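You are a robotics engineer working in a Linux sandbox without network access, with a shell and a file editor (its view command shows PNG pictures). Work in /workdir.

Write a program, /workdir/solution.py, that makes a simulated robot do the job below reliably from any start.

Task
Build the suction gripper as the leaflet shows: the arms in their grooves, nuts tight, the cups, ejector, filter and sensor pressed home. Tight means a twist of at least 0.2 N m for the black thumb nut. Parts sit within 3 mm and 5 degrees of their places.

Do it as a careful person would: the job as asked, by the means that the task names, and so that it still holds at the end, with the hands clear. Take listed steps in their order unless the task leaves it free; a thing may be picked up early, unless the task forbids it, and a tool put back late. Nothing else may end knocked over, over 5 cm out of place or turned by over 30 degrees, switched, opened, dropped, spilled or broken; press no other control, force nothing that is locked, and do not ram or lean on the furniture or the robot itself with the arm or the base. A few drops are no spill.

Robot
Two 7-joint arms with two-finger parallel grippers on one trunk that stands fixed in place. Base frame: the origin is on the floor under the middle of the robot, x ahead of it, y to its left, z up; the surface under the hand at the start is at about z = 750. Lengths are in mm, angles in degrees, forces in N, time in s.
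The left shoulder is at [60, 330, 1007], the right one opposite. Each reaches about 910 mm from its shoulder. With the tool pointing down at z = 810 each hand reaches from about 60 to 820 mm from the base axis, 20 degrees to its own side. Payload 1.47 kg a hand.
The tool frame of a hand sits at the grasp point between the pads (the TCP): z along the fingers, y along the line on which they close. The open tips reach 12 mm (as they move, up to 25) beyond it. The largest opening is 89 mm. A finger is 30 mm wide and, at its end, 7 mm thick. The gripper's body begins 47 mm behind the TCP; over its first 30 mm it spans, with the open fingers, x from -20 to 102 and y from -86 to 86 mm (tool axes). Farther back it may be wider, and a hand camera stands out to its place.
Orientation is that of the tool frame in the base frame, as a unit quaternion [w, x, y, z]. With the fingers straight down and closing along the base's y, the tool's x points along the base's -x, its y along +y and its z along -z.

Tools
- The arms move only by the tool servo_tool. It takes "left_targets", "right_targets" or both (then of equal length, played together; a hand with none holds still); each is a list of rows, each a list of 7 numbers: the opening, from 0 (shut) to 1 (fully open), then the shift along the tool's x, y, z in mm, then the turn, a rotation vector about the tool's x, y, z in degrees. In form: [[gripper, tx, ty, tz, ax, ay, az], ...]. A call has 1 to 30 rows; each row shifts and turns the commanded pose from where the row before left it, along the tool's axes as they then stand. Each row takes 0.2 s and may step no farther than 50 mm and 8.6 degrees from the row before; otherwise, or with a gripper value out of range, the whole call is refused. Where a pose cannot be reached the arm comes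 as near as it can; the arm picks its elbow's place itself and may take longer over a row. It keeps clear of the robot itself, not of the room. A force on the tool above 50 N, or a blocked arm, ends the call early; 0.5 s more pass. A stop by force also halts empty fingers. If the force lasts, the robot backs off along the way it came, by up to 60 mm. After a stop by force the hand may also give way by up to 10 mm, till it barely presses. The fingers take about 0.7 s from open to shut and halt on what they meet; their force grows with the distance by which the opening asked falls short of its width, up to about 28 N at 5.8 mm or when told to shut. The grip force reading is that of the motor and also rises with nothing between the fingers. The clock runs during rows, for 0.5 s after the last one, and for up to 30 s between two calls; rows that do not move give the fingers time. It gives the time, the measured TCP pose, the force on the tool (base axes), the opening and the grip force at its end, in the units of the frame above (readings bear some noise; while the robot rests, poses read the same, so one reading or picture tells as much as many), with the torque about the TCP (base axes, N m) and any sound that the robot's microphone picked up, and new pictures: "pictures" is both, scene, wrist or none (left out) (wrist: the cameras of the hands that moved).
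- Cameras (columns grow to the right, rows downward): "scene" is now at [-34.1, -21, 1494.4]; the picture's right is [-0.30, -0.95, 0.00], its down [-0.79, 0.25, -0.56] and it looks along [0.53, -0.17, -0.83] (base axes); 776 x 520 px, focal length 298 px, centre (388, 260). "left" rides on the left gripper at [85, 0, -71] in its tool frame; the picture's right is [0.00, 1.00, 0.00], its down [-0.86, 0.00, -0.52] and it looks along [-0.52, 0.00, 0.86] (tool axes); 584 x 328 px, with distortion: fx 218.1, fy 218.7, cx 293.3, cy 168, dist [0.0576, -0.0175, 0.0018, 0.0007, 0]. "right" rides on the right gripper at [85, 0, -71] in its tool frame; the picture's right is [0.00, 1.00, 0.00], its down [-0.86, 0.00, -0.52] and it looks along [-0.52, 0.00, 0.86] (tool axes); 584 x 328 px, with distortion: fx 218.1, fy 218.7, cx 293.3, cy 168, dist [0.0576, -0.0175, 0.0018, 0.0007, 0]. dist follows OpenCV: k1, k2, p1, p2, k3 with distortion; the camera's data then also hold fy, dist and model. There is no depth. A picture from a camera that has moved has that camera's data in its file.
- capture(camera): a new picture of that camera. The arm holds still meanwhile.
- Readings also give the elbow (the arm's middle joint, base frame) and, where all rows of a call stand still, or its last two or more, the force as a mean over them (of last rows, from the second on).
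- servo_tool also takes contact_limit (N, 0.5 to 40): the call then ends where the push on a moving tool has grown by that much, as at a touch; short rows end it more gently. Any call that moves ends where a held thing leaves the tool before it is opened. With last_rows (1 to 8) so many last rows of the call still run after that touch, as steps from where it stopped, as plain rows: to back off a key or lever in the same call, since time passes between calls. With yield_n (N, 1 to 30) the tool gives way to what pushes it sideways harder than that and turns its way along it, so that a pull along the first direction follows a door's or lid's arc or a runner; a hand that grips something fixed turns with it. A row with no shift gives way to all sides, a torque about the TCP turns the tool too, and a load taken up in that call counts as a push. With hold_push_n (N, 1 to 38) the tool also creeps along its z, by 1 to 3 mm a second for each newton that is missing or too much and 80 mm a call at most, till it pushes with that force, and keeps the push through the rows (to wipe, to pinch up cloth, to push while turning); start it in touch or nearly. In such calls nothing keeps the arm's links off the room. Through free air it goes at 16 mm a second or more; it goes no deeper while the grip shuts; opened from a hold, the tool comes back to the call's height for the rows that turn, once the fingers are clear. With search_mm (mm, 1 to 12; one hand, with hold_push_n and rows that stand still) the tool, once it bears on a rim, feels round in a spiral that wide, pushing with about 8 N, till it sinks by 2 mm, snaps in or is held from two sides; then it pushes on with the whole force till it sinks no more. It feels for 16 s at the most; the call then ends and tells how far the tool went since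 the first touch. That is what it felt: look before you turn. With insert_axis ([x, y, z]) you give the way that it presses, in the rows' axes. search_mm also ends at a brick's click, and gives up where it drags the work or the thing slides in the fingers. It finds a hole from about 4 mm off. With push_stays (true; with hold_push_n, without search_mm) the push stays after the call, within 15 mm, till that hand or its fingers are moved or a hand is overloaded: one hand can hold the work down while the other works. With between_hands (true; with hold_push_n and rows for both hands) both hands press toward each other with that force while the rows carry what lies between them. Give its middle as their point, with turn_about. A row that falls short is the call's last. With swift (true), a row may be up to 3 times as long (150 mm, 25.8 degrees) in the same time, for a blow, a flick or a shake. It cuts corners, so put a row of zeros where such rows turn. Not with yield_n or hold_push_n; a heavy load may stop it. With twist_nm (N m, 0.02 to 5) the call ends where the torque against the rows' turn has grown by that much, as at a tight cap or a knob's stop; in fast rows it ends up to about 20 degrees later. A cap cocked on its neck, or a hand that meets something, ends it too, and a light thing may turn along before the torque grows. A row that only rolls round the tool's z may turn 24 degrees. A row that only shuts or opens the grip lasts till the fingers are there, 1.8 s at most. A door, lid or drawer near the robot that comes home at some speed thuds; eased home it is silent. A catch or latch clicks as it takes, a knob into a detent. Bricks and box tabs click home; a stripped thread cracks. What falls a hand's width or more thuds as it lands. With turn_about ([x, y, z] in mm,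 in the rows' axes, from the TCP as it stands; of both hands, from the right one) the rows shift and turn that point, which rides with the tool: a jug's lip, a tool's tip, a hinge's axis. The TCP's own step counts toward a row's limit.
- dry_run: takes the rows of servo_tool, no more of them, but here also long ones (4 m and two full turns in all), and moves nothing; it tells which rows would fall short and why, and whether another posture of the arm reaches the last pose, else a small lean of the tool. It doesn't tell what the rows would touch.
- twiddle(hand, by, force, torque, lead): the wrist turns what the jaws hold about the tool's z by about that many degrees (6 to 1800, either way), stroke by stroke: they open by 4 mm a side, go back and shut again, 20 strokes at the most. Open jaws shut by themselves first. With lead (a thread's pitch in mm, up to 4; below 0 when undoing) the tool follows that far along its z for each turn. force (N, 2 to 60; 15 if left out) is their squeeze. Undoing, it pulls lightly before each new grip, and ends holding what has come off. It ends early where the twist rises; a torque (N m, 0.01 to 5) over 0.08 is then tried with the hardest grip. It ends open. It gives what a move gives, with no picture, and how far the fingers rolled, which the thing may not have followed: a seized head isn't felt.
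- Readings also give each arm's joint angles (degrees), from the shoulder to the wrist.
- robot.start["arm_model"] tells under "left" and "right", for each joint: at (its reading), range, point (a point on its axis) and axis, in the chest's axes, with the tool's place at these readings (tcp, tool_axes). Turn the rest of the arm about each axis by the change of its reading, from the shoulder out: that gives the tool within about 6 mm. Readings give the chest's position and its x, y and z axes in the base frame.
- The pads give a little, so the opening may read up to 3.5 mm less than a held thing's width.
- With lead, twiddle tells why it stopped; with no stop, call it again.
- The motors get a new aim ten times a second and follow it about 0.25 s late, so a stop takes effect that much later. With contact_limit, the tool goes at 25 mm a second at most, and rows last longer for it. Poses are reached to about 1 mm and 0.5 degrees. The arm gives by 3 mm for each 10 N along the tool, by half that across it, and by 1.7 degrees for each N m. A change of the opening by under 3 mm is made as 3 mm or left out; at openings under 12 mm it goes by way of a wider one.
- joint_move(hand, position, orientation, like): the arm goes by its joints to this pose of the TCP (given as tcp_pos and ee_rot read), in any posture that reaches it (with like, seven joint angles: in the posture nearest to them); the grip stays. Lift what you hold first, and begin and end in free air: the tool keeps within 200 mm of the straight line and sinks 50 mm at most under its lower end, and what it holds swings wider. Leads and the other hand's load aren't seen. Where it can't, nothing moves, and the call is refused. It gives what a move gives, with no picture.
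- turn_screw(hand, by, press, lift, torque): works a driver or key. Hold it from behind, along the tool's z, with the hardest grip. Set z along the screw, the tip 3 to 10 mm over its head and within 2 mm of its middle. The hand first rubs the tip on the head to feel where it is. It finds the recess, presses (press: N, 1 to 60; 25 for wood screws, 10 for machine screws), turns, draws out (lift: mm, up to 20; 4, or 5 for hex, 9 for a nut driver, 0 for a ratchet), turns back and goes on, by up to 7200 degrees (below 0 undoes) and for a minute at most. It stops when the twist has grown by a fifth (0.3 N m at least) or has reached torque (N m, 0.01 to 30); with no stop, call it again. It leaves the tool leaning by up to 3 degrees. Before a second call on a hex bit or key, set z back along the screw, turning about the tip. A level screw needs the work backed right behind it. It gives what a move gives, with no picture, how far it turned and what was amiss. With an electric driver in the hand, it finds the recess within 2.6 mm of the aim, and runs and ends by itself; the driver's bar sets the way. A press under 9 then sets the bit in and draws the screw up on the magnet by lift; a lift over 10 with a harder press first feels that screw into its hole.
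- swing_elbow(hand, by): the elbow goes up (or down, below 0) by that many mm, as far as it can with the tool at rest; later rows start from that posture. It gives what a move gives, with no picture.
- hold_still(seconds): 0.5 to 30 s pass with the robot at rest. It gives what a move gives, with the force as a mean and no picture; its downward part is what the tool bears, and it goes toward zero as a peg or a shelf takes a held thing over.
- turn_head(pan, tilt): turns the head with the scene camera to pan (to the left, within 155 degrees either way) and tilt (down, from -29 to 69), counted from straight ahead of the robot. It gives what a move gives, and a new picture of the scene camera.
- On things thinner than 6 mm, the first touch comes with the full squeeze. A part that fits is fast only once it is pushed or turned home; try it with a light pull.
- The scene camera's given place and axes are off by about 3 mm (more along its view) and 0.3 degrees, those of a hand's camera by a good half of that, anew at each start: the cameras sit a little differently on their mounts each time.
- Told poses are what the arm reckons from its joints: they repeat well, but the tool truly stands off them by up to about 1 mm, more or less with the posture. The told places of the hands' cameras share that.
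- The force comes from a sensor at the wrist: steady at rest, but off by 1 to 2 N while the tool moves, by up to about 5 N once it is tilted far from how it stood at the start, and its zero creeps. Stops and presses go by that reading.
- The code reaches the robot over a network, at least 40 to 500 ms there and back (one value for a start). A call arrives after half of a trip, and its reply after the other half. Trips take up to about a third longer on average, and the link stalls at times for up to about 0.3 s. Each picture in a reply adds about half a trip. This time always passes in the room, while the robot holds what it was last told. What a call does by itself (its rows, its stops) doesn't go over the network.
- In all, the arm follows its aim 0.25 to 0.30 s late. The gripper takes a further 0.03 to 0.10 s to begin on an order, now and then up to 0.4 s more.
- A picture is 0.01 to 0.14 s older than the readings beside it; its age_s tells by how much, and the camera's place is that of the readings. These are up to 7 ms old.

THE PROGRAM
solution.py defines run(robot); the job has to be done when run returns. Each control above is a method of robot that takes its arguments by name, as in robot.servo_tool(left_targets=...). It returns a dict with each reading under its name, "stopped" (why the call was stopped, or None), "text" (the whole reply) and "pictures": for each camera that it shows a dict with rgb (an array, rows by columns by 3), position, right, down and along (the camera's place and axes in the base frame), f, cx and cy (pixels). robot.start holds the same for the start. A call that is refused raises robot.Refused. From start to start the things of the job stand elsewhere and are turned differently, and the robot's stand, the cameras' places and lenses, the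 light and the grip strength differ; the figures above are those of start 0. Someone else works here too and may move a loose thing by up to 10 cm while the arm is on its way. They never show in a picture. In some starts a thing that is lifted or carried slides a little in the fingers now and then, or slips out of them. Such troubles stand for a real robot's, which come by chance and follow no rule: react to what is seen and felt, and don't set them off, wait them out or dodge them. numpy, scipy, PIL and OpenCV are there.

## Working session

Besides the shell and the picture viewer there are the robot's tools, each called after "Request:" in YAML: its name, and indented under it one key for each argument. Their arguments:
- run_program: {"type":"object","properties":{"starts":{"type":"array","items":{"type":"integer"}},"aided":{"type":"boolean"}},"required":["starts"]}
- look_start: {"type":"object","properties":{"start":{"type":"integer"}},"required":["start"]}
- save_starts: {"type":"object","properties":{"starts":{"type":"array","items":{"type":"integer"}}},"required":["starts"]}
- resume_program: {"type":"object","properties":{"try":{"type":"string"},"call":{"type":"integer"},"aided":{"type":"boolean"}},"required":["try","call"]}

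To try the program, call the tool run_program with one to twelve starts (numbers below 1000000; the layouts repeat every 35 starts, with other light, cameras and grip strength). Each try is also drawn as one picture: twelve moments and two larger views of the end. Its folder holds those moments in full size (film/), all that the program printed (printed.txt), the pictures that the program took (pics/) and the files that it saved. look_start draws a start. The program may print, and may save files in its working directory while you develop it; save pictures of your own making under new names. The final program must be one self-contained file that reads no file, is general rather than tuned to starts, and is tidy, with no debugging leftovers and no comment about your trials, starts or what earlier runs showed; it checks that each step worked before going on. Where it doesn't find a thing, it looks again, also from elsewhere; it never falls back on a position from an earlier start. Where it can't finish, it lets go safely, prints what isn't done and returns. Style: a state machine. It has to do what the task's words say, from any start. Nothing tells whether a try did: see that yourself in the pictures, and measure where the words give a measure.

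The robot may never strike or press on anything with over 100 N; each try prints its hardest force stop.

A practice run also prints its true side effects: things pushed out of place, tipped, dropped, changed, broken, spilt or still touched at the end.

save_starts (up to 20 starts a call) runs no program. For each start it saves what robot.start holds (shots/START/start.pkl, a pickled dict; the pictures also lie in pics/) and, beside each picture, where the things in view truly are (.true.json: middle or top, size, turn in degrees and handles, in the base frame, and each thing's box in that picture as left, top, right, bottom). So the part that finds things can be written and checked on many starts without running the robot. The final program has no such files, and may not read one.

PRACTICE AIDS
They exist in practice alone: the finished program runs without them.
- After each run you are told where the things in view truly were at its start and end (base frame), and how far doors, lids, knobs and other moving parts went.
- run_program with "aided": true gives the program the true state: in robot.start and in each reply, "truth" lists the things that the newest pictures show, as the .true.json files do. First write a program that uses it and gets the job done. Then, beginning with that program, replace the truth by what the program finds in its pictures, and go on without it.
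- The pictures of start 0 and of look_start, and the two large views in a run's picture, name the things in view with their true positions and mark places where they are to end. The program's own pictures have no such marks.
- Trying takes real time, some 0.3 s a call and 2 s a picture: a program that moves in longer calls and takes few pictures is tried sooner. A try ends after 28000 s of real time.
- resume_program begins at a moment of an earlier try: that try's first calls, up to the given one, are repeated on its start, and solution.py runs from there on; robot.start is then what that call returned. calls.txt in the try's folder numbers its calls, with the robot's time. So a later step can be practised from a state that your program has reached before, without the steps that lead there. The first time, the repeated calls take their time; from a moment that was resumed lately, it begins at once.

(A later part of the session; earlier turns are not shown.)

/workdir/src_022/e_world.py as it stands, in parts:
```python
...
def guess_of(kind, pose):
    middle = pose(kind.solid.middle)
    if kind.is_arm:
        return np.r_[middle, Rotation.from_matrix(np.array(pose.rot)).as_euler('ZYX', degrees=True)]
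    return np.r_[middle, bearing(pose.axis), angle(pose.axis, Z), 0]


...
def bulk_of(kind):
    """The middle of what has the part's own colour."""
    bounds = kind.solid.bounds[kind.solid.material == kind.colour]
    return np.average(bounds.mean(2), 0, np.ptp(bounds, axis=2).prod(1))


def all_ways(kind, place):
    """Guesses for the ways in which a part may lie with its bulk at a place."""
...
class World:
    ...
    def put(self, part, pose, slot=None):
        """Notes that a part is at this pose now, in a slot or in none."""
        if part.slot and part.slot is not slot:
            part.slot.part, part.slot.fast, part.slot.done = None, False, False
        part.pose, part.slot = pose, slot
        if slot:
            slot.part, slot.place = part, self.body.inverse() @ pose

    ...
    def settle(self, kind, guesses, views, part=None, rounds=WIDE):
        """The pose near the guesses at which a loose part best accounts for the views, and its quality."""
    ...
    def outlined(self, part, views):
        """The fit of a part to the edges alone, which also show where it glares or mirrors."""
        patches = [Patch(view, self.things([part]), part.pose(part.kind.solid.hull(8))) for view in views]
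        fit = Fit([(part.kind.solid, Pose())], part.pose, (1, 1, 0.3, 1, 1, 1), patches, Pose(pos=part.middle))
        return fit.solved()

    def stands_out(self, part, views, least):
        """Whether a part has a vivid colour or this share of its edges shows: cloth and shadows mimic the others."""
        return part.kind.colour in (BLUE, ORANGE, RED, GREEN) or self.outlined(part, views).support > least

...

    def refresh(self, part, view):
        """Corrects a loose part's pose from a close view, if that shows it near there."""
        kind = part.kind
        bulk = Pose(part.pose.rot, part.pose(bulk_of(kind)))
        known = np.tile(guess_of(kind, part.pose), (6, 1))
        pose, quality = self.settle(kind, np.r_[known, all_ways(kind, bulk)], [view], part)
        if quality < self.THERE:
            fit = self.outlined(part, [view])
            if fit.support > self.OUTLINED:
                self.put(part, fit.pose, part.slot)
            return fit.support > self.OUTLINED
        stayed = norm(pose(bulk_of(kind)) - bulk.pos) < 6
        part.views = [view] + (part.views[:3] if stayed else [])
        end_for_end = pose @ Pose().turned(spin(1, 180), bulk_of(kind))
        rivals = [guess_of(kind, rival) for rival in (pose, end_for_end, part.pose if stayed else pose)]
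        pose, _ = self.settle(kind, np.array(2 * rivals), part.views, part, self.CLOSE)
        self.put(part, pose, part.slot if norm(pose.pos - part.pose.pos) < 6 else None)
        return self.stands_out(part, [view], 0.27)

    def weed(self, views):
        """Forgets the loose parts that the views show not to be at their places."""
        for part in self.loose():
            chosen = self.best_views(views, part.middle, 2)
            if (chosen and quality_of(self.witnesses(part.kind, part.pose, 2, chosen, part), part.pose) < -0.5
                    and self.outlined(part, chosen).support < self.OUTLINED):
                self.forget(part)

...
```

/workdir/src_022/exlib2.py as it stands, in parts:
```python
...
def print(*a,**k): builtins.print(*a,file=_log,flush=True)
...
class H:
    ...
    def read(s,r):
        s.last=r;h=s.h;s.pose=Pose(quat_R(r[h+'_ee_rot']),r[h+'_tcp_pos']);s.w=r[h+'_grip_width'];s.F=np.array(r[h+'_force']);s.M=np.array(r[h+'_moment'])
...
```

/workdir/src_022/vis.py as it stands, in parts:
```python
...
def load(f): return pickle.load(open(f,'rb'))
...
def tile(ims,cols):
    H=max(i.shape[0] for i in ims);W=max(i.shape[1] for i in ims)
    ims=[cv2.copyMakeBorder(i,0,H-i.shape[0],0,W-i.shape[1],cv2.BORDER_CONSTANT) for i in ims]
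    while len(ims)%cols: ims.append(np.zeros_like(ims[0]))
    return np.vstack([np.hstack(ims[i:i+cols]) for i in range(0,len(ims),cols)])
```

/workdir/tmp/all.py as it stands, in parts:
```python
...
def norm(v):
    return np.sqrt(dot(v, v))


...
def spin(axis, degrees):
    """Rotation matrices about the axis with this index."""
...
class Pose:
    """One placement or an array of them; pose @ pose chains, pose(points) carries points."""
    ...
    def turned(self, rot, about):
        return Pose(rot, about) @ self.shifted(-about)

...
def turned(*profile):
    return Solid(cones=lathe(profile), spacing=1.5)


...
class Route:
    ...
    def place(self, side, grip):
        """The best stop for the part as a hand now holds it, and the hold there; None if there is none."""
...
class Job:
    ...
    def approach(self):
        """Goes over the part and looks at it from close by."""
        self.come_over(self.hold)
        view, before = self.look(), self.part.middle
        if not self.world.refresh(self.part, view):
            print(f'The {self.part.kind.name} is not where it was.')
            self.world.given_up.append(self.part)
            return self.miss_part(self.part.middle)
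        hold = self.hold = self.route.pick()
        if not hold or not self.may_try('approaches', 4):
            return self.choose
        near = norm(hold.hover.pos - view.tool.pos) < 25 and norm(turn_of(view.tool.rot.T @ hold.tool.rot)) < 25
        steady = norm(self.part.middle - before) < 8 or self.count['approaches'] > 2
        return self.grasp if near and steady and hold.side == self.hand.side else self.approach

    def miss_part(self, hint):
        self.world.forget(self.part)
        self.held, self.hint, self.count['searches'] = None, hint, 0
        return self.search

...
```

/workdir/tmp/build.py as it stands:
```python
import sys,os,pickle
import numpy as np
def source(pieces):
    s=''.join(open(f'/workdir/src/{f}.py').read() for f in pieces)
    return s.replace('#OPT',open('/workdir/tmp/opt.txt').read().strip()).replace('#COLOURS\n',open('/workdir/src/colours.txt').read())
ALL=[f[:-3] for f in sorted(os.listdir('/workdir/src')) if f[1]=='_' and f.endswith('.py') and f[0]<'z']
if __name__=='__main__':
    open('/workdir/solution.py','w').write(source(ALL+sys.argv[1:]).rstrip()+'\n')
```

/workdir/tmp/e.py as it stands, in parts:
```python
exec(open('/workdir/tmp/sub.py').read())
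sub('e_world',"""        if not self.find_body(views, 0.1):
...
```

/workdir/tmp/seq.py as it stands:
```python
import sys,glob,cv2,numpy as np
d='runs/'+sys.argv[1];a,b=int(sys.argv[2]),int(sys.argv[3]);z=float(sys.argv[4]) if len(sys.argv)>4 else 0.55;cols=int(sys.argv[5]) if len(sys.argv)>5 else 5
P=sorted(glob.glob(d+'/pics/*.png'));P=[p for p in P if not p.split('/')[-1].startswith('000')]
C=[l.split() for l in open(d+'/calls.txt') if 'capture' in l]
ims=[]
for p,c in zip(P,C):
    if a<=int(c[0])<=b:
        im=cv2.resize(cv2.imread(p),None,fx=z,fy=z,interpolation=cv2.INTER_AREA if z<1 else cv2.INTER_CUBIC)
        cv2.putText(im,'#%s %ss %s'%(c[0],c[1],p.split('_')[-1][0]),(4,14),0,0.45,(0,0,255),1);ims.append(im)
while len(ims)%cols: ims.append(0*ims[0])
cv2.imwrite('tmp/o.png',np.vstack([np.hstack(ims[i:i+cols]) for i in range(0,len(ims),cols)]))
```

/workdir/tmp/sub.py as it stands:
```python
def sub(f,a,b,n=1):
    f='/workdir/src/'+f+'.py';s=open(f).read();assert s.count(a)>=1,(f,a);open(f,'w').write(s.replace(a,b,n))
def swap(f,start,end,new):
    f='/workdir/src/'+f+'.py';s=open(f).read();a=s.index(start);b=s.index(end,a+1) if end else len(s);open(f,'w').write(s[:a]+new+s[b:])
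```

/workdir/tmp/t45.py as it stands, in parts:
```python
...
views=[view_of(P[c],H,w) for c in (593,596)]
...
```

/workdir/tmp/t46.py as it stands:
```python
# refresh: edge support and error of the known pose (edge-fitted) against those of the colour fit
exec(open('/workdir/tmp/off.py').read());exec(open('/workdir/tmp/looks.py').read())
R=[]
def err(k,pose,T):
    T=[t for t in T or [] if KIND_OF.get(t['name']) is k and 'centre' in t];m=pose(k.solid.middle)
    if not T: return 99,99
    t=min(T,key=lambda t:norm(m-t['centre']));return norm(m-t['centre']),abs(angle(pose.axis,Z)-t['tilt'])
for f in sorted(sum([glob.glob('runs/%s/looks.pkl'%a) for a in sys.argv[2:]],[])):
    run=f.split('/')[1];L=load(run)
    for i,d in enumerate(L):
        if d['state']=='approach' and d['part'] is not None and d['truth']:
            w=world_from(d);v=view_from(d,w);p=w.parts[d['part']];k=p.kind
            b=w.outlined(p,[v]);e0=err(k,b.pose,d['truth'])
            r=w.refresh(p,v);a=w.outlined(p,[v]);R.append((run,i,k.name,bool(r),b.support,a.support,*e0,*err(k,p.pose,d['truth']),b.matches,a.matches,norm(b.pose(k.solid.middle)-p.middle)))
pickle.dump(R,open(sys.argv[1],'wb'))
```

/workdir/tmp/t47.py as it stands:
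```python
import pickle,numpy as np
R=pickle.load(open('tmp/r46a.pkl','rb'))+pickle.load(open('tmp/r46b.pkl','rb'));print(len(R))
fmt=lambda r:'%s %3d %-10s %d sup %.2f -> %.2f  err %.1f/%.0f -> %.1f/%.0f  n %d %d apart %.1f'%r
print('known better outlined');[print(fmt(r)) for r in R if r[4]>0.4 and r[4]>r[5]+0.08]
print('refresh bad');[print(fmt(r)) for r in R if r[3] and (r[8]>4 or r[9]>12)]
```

```bash
cd /workdir; python - <<'E'
exec(open('/workdir/tmp/sub.py').read())
swap('e_world','    def refresh(self, part, view):','    def weed(self, views):','''    def follow_colours(self, part, view):
        """Moves a loose part to where the colours of a close view show it, if they show it near its place."""
        kind = part.kind
        bulk = Pose(part.pose.rot, part.pose(bulk_of(kind)))
        known = np.tile(guess_of(kind, part.pose), (6, 1))
        pose, quality = self.settle(kind, np.r_[known, all_ways(kind, bulk)], [view], part)
        if quality < self.THERE:
            return False
        stayed = norm(pose(bulk_of(kind)) - bulk.pos) < 6
        part.views = [view] + (part.views[:3] if stayed else [])
        end_for_end = pose @ Pose().turned(spin(1, 180), bulk_of(kind))
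        rivals = [guess_of(kind, rival) for rival in (pose, end_for_end, part.pose if stayed else pose)]
        pose, _ = self.settle(kind, np.array(2 * rivals), part.views, part, self.CLOSE)
        self.put(part, pose, part.slot if norm(pose.pos - part.pose.pos) < 6 else None)
        return True

    def refresh(self, part, view):
        """Corrects a loose part's pose from a close view; tells whether that shows it near there. Shades can
        mislead the colours, so it is taken to have stayed if its edges show that better."""
        stayed, socket = self.outlined(part, [view]), part.slot
        followed = self.follow_colours(part, view)
        if stayed.support > max(self.OUTLINED, followed * (self.outlined(part, [view]).support + 0.08)):
            self.put(part, stayed.pose, socket)
            return True
        return followed and self.stands_out(part, [view], 0.27)

''')
sub('g_job','''            self.world.given_up.append(self.part)
            return self.miss_part(self.part.middle)''','''            self.world.given_up.append(self.part)
            self.failed.append((self.hold.side, self.hold.tool))
            return self.miss_part(self.part.middle)''')
E
diff src_022/e_world.py src/e_world.py; python tmp/t45.py | tail -5; for s in 763 767 754 760; do echo $s; grep capture runs/022_start$s/calls.txt | awk '{printf "%s:%d ",$1,$2}'; echo; done
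```

```text
536,537c536,537
<     def refresh(self, part, view):
<         """Corrects a loose part's pose from a close view, if that shows it near there."""
---
>     def follow_colours(self, part, view):
>         """Moves a loose part to where the colours of a close view show it, if they show it near its place."""
543,546c543
<             fit = self.outlined(part, [view])
<             if fit.support > self.OUTLINED:
<                 self.put(part, fit.pose, part.slot)
<             return fit.support > self.OUTLINED
---
>             return False
553c550,560
<         return self.stands_out(part, [view], 0.27)
---
>         return True
> 
>     def refresh(self, part, view):
>         """Corrects a loose part's pose from a close view; tells whether that shows it near there. Shades can
>         mislead the colours, so it is taken to have stayed if its edges show that better."""
>         stayed, socket = self.outlined(part, [view]), part.slot
>         followed = self.follow_colours(part, view)
>         if stayed.support > max(self.OUTLINED, followed * (self.outlined(part, [view]).support + 0.08)):
>             self.put(part, stayed.pose, socket)
>             return True
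>         return followed and self.stands_out(part, [view], 0.27)
600 q 0.83 at known -0.64 shaded -0.20 outlined 0.69 [ 497.53 -376.39  771.54  -15.85   69.57    0.  ] True [ 506.43 -378.57  769.16  -14.7    88.84    0.  ] [0.91 0.9  0.91] lean 43.941553909248405
609 q 0.79 at known -0.69 shaded -0.23 outlined 0.66 [ 498.92 -376.88  772.55  -16.12   68.      0.  ] True [ 506.54 -378.91  769.14  -14.67   89.06    0.  ] [0.91 0.91 0.91] lean 43.888815569265375
618 q 0.47 at known -0.71 shaded -0.26 outlined 0.66 [ 492.28 -377.39  772.43   -8.95   69.02    0.  ] True [ 506.55 -378.53  769.17  -14.86   89.04    0.  ] [0.87 0.87 0.87] lean 43.927681268407575
627 q 0.57 at known -0.62 shaded -0.19 outlined 0.68 [ 498.88 -376.17  772.1   -14.51   67.33    0.  ] True [ 506.73 -378.62  769.08  -14.84   88.88    0.  ] [0.89 0.88 0.88] lean 43.753091614885264
629 q 1.16 at known -0.15 shaded 0.34 outlined 0.73 [ 498.79 -377.76  772.62  -13.63   67.42    0.  ] True [ 506.5  -378.73  769.16  -14.58   88.94    0.  ] [0.88 0.87 0.88] lean 36.54867434084083
763
3:9 5:15 7:18 9:21 11:23 14:29 16:35 18:37 20:41 22:43 25:76 32:88 36:96 45:116 52:129 56:136 63:149 70:162 72:165 74:167 76:169 82:182 85:187 89:196 96:209 99:217 101:219 103:221 109:234 112:238 116:246 123:259 126:263 128:265 130:267 136:279 140:284 144:292 151:305 153:307 155:309 157:311 169:329 173:336 176:342 178:344 187:512 191:518 195:526 202:538 205:543 207:545 209:546 219:562 223:567 228:576 230:578 239:746 243:752 247:759 254:771 257:775 259:777 261:778 271:794 275:799 278:803 280:805 289:973 293:979 298:987 305:999 308:1003 310:1006 312:1008 314:1010 324:1027 328:1033 332:1038 336:1046 343:1058 346:1062 348:1064 350:1066 359:1081 363:1088 367:1093 371:1101 378:1115 380:1117 382:1120 384:1121 386:1123 396:1141 400:1147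 403:1151 407:1159 414:1172 416:1175 418:1179 420:1180 422:1182 433:1200 437:1206 441:1211 445:1219 452:1231 455:1235 457:1237 459:1239 461:1240 476:1266 478:1268 482:1275 486:1279 490:1285 497:1297 500:1302 503:1308 505:1310 507:1312 509:1314 517:1327 521:1333 525:1339 531:1354 538:1366 542:1373 544:1375 546:1377 560:1405 564:1410 568:1425 575:1438 577:1440 585:1461 592:1473 595:1478 597:1480 599:1482 655:1577 659:1581 661:1583 663:1585 704:1652 711:1664 715:1669 717:1671 719:1673 733:1699 737:1705 743:1720 750:1732 754:1739 756:1741 758:1743 773:1771 777:1778 780:1784 782:1788 785:1795 787:1799 
767
3:10 5:13 8:18 10:22 12:24 15:32 17:38 19:42 21:45 23:47 26:81 33:96 37:101 39:106 42:121 49:134 52:142 61:162 68:175 71:179 73:182 75:184 81:197 84:202 87:209 94:223 97:228 106:247 113:261 116:266 118:270 120:272 126:286 130:292 134:303 141:317 143:321 150:340 157:354 159:360 167:375 174:388 177:393 179:396 181:398 187:412 191:418 195:426 202:440 204:442 206:444 208:447 218:463 222:470 226:477 228:479 237:649 241:656 245:664 252:678 255:682 257:684 259:686 269:704 272:708 275:712 277:714 286:882 290:887 294:894 301:907 305:913 307:915 309:918 319:934 323:940 326:945 328:947 337:1117 341:1123 345:1132 352:1146 355:1149 357:1152 359:1154 361:1156 371:1177 375:1185 379:1191 383:1199 390:1213 393:1219 395:1222 397:1224 407:1244 411:1250 415:1256 419:1266 426:1281 428:1283 430:1286 432:1288 442:1308 446:1315 450:1321 454:1331 461:1345 463:1348 465:1351 467:1354 478:1373 482:1380 485:1388 488:1396 495:1410 498:1416 500:1419 502:1421 511:1439 515:1447 519:1452 523:1459 530:1473 533:1478 535:1482 537:1485 548:1504 552:1511 555:1517 560:1531 567:1544 570:1551 572:1553 574:1555 587:1583 591:1589 596:1604 603:1618 607:1626 609:1628 611:1630 625:1660 629:1669 633:1682 640:1696 644:1705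 652:1723 659:1736 668:1752 671:1760 674:1769 676:1776 679:1786 686:1800 692:1811 694:1813 696:1815 717:1854 721:1860 723:1865 725:1870 728:1876 732:1884 
754
3:7 5:14 7:17 9:20 11:23 14:29 16:36 18:39 20:42 22:45 25:79 32:103 39:117 42:126 51:152 58:166 61:174 70:192 82:215 84:220 87:235 94:249 97:254 99:256 101:258 107:272 110:278 114:285 121:299 125:307 127:310 129:312 135:325 139:335 143:345 150:360 153:365 155:369 157:371 163:385 167:390 171:398 178:411 180:414 182:417 184:419 194:437 198:445 202:452 204:454 213:623 216:628 220:634 227:648 230:653 232:656 234:658 244:675 247:679 252:689 254:691 263:859 267:865 271:873 278:887 282:892 284:894 286:896 296:914 300:920 304:926 306:928 315:1097 319:1104 324:1115 335:1136 337:1141 340:1149 347:1163 350:1170 352:1172 354:1174 364:1197 366:1199 370:1207 374:1215 380:1230 382:1240 389:1254 392:1262 400:1278 403:1283 410:1296 413:1303 415:1305 417:1308 426:1324 430:1331 434:1338 439:1349 446:1363 448:1366 450:1369 452:1371 460:1387 464:1393 467:1398 471:1405 478:1419 480:1422 482:1425 484:1427 492:1442 496:1448 500:1455 504:1464 511:1477 514:1483 516:1487 518:1489 520:1491 522:1493 532:1514 536:1521 540:1527 545:1535 552:1549 555:1553 557:1556 559:1558 569:1578 571:1580 575:1586 579:1592 583:1601 590:1614 594:1625 596:1627 598:1629 612:1661 616:1670 620:1683 627:1697 631:1705 633:1707 635:1709 650:1741 654:1750 659:1766 666:1780 669:1789 671:1791 673:1793 693:1831 697:1838 700:1844 702:1849 705:1857 707:1861 
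760
3:9 5:15 7:18 9:21 11:23 14:28 16:34 18:36 20:39 22:42 25:76 32:88 35:93 44:114 51:127 54:132 56:134 58:136 64:147 68:153 72:159 79:171 83:178 85:180 87:181 93:193 97:201 101:207 108:220 111:223 113:225 115:227 121:239 125:243 129:249 136:261 139:265 141:266 143:268 154:283 158:290 162:296 164:298 173:464 176:468 180:473 187:485 190:490 192:491 194:493 204:507 208:512 213:522 215:523 224:692 228:696 232:703 239:715 242:718 244:720 246:721 256:735 260:741 264:746 266:747 275:918 279:924 284:934 291:946 294:950 296:951 298:953 309:975 313:982 317:988 321:995 328:1008 331:1012 333:1014 335:1016 337:1017 345:1030 349:1036 353:1041 357:1047 364:1059 366:1062 368:1064 370:1065 380:1082 384:1089 387:1096 391:1103 398:1116 401:1120 403:1123 405:1125 427:1159 429:1160 433:1166 437:1171 441:1177 448:1189 451:1192 453:1194 455:1196 464:1213 468:1218 471:1221 475:1227 482:1239 485:1242 488:1247 490:1249 492:1250 494:1252 502:1266 506:1271 510:1278 515:1285 522:1298 534:1326 536:1331 539:1344 546:1355 550:1365 552:1366 554:1368 569:1395 573:1401 577:1413 582:1423 589:1435 593:1441 595:1442 597:1444 599:1445 601:1446 615:1471 619:1478 625:1494 632:1507 635:1513 637:1514 639:1516 641:1517 657:1541 664:1553 668:1557 670:1559 672:1561 697:1601 701:1606 704:1614 706:1617 709:1624 711:1627 
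```

```bash
cd /workdir; python tmp/seq.py 022_start763 568 719 0.68 4 && echo ok; sed -n 599,704p runs/022_start763/calls.txt | awk '{printf "%s:%s:%s ",$1,$2,substr($4,1,3)}'
```

```text
ok
599:1482.4:cap 600:1483.6:ser 601:1485.3:ser 602:1486.8:ser 603:1488.4:ser 604:1489.8:ser 605:1491.4:ser 606:1492.3:ser 607:1493.9:ser 608:1495.5:ser 609:1497.1:ser 610:1498.5:ser 611:1500.0:ser 612:1501.2:ser 613:1502.7:ser 614:1504.3:ser 615:1505.9:ser 616:1507.3:ser 617:1508.8:ser 618:1510.0:ser 619:1511.6:ser 620:1513.2:ser 621:1515.0:ser 622:1516.3:ser 623:1517.9:ser 624:1518.9:ser 625:1520.5:ser 626:1522.0:ser 627:1523.6:ser 628:1525.0:ser 629:1526.5:ser 630:1527.7:ser 631:1529.2:ser 632:1530.8:ser 633:1532.4:ser 634:1533.8:ser 635:1535.3:ser 636:1536.7:ser 637:1539.3:ser 638:1541.5:ser 639:1543.7:ser 640:1545.8:ser 641:1548.0:ser 642:1550.0:ser 643:1552.0:ser 644:1553.9:ser 645:1555.7:ser 646:1562.5:ser 647:1564.5:ser 648:1566.4:ser 649:1567.8:ser 650:1569.2:ser 651:1571.0:ser 652:1572.3:ser 653:1574.3:ser 654:1576.9:ser 655:1577.1:cap 656:1578.6:joi 657:1580.1:joi 658:1581.5:joi 659:1581.7:cap 660:1583.5:ser 661:1583.8:cap 662:1585.2:ser 663:1585.4:cap 664:1586.6:ser 665:1588.4:ser 666:1589.8:ser 667:1591.2:ser 668:1592.5:ser 669:1593.5:ser 670:1595.1:ser 671:1596.8:ser 672:1598.3:ser 673:1599.7:ser 674:1600.9:ser 675:1602.4:ser 676:1604.0:ser 677:1605.3:ser 678:1606.7:ser 679:1607.7:ser 680:1609.4:ser 681:1610.8:ser 682:1612.2:ser 683:1613.5:ser 684:1614.5:ser 685:1616.3:ser 686:1617.7:ser 687:1619.1:ser 688:1620.5:ser 689:1621.6:ser 690:1623.5:ser 691:1625.1:ser 692:1627.1:ser 693:1628.5:ser 694:1631.1:ser 695:1632.4:ser 696:1634.4:ser 697:1636.4:ser 698:1639.0:ser 699:1641.3:joi 700:1644.5:joi 701:1646.8:joi 702:1649.7:joi 703:1651.8:ser 704:1652.1:cap 
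```

View /workdir/tmp/o.png

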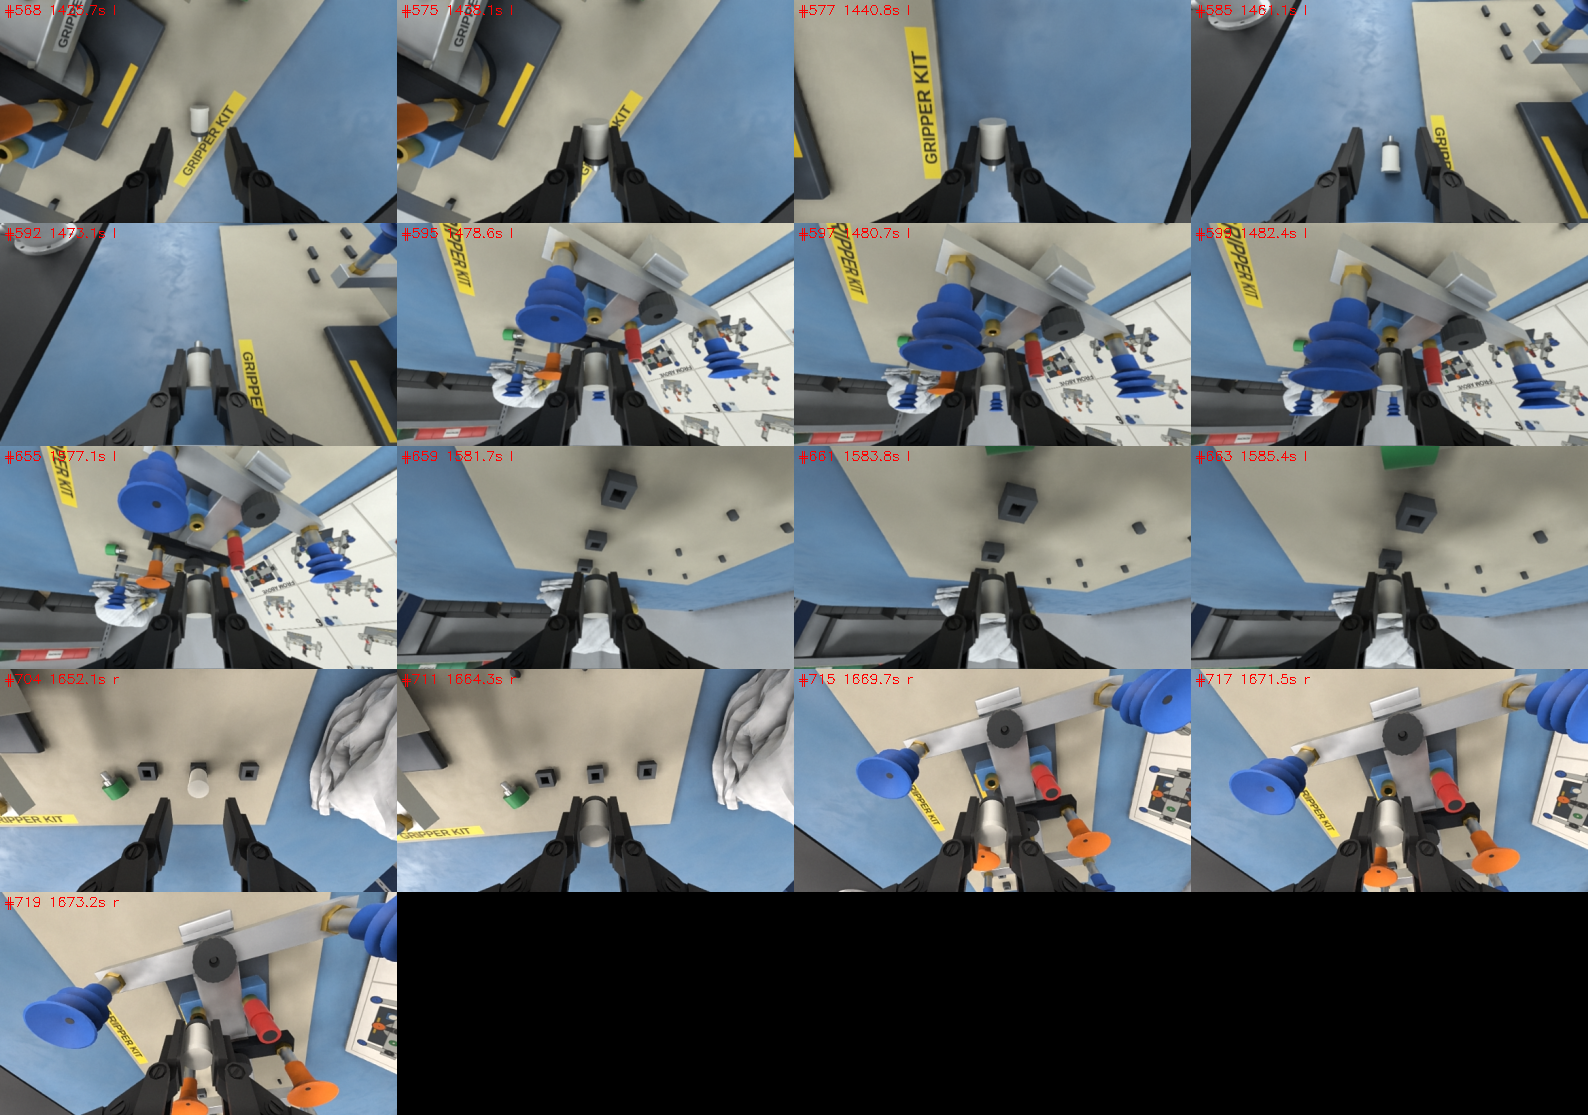

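```bash
cd /workdir; python tmp/seq.py 022_start767 26 61 0.68 4 && cp tmp/o.png tmp/o1.png && python tmp/seq.py 022_start754 25 70 0.68 4 && python -c "
import cv2,numpy as np
cv2.imwrite('tmp/o.png',np.vstack([cv2.imread('tmp/o1.png'),cv2.imread('tmp/o.png')]))" && echo ok
```

```text
ok
```

View /workdir/tmp/o.png

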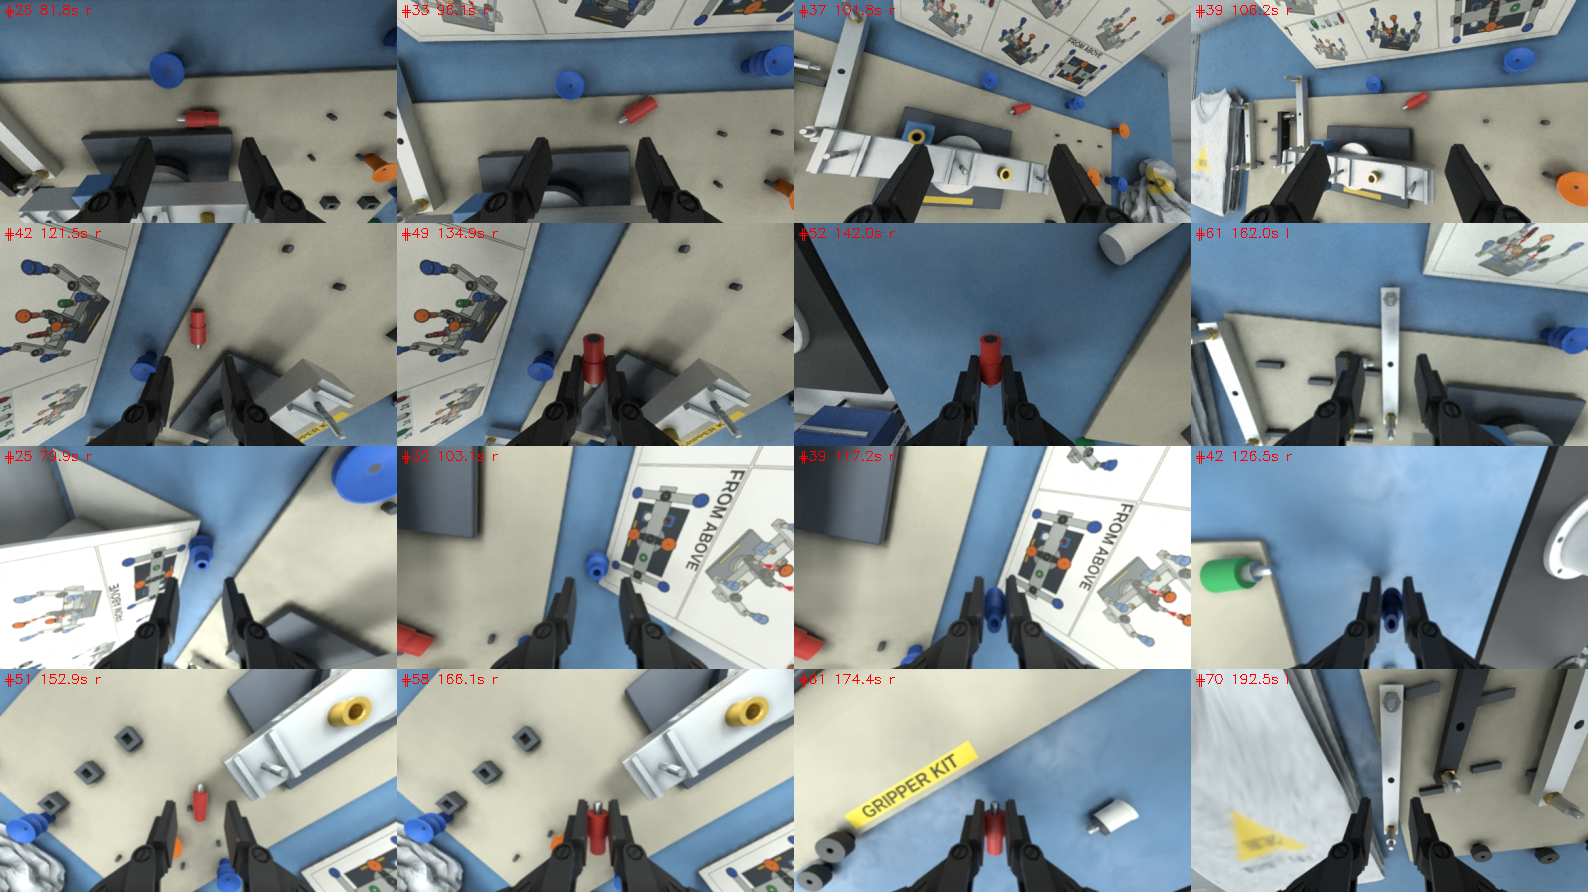

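```bash
cd /workdir; (python tmp/t46.py tmp/r46a.pkl '020_start*' '018_start*[02468]' & python tmp/t46.py tmp/r46b.pkl '019_start*' '018_start*[13579]' '017_start*' & wait) 2>&1 | tail; python tmp/t47.py; python - <<'E'
import pickle
R=pickle.load(open('/workdir/tmp/r46a.pkl','rb'))+pickle.load(open('/workdir/tmp/r46b.pkl','rb'))
print('rejected');[print('%s %3d %-10s %d sup %.2f -> %.2f  err %.1f/%.0f -> %.1f/%.0f  n %d %d apart %.1f'%r) for r in R if not r[3]]
E
```

```text
760
known better outlined
refresh bad
018_start70  43 long arm   1 sup 0.18 -> 0.77  err 21.7/0 -> 26.5/92  n 47 154 apart 44.6
018_start70 102 blue cup   1 sup 0.07 -> 0.58  err 22.5/85 -> 6.6/21  n 13 87 apart 24.6
020_start708 118 blue cup   1 sup 0.22 -> 0.47  err 24.1/14 -> 14.9/13  n 40 99 apart 22.5
020_start708 119 blue cup   1 sup 0.39 -> 0.62  err 14.6/13 -> 14.9/16  n 69 122 apart 1.9
020_start708 134 blue cup   1 sup 0.43 -> 0.54  err 4.4/6 -> 8.9/4  n 43 98 apart 4.6
017_start31  73 thumb nut  1 sup 0.68 -> 0.76  err 0.9/2 -> 4.3/11  n 46 68 apart 3.7
017_start33  27 long arm   1 sup 0.19 -> 0.30  err 21.8/0 -> 9.9/17  n 67 118 apart 19.5
017_start67  35 long arm   1 sup 0.40 -> 0.67  err 4.0/4 -> 5.9/3  n 149 263 apart 9.5
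017_start67 163 short arm  1 sup 0.09 -> 0.40  err 394.0/46 -> 433.0/49  n 23 67 apart 60.9
018_start93  29 short arm  1 sup 0.72 -> 0.66  err 2.9/2 -> 4.9/3  n 210 202 apart 2.1
rejected
018_start44  30 long arm   0 sup 0.06 -> 0.06  err 25.0/0 -> 25.2/0  n 21 21 apart 0.3
018_start44  83 blue cup   0 sup 0.00 -> 0.00  err 67.3/0 -> 67.3/0  n 0 0 apart 0.0
017_start10 211 filter     0 sup 0.08 -> 0.09  err 584.9/169 -> 575.1/91  n 14 15 apart 29.2
017_start10 251 filter     0 sup 0.00 -> 0.00  err 273.2/128 -> 273.2/128  n 0 0 apart 0.0
017_start67  89 short arm  0 sup 0.00 -> 0.00  err 364.3/40 -> 364.3/40  n 0 0 apart 0.0
017_start67 118 short arm  0 sup 0.00 -> 0.00  err 347.1/29 -> 347.1/29  n 0 0 apart 0.0
017_start67 135 short arm  0 sup 0.00 -> 0.00  err 527.3/6 -> 527.3/6  n 1 1 apart 0.0
017_start67 168 short arm  0 sup 0.11 -> 0.11  err 644.2/49 -> 644.1/49  n 35 35 apart 0.2
017_start67 173 short arm  0 sup 0.10 -> 0.10  err 35.2/8 -> 35.0/8  n 31 31 apart 0.3
018_start39  34 long arm   0 sup 0.04 -> 0.04  err 33.1/1 -> 32.6/0  n 15 15 apart 0.6
018_start51  67 blue cup   0 sup 0.00 -> 0.00  err 75.7/85 -> 75.7/85  n 0 0 apart 0.0
```

```bash
cd /workdir; python tmp/build.py z_debug; (time timeout 500 python tmp/mock.py 26 1 0.01) 2>&1 | tail -7; grep -c Traceback runs/mock_26/log.txt; python tmp/build.py; python -m py_compile solution.py && echo ok; awk 'length>120' solution.py | wc -l; diff tmp/solution_022.py solution.py | grep -c '^[<>]'; tail -3 solution.py; rm -rf src_023; cp -r src src_023; cp solution.py tmp/solution_023.py
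```

```text
the left arm was stopped on its way: the held thing left the tool.
The gripper is built.
mock mounted 13 fast 12 calls [634] looks [151]

real	2m10.593s
user	3m19.415s
sys	0m1.463s
0
ok
0
22

def run(robot):
    Job(robot).run()
```

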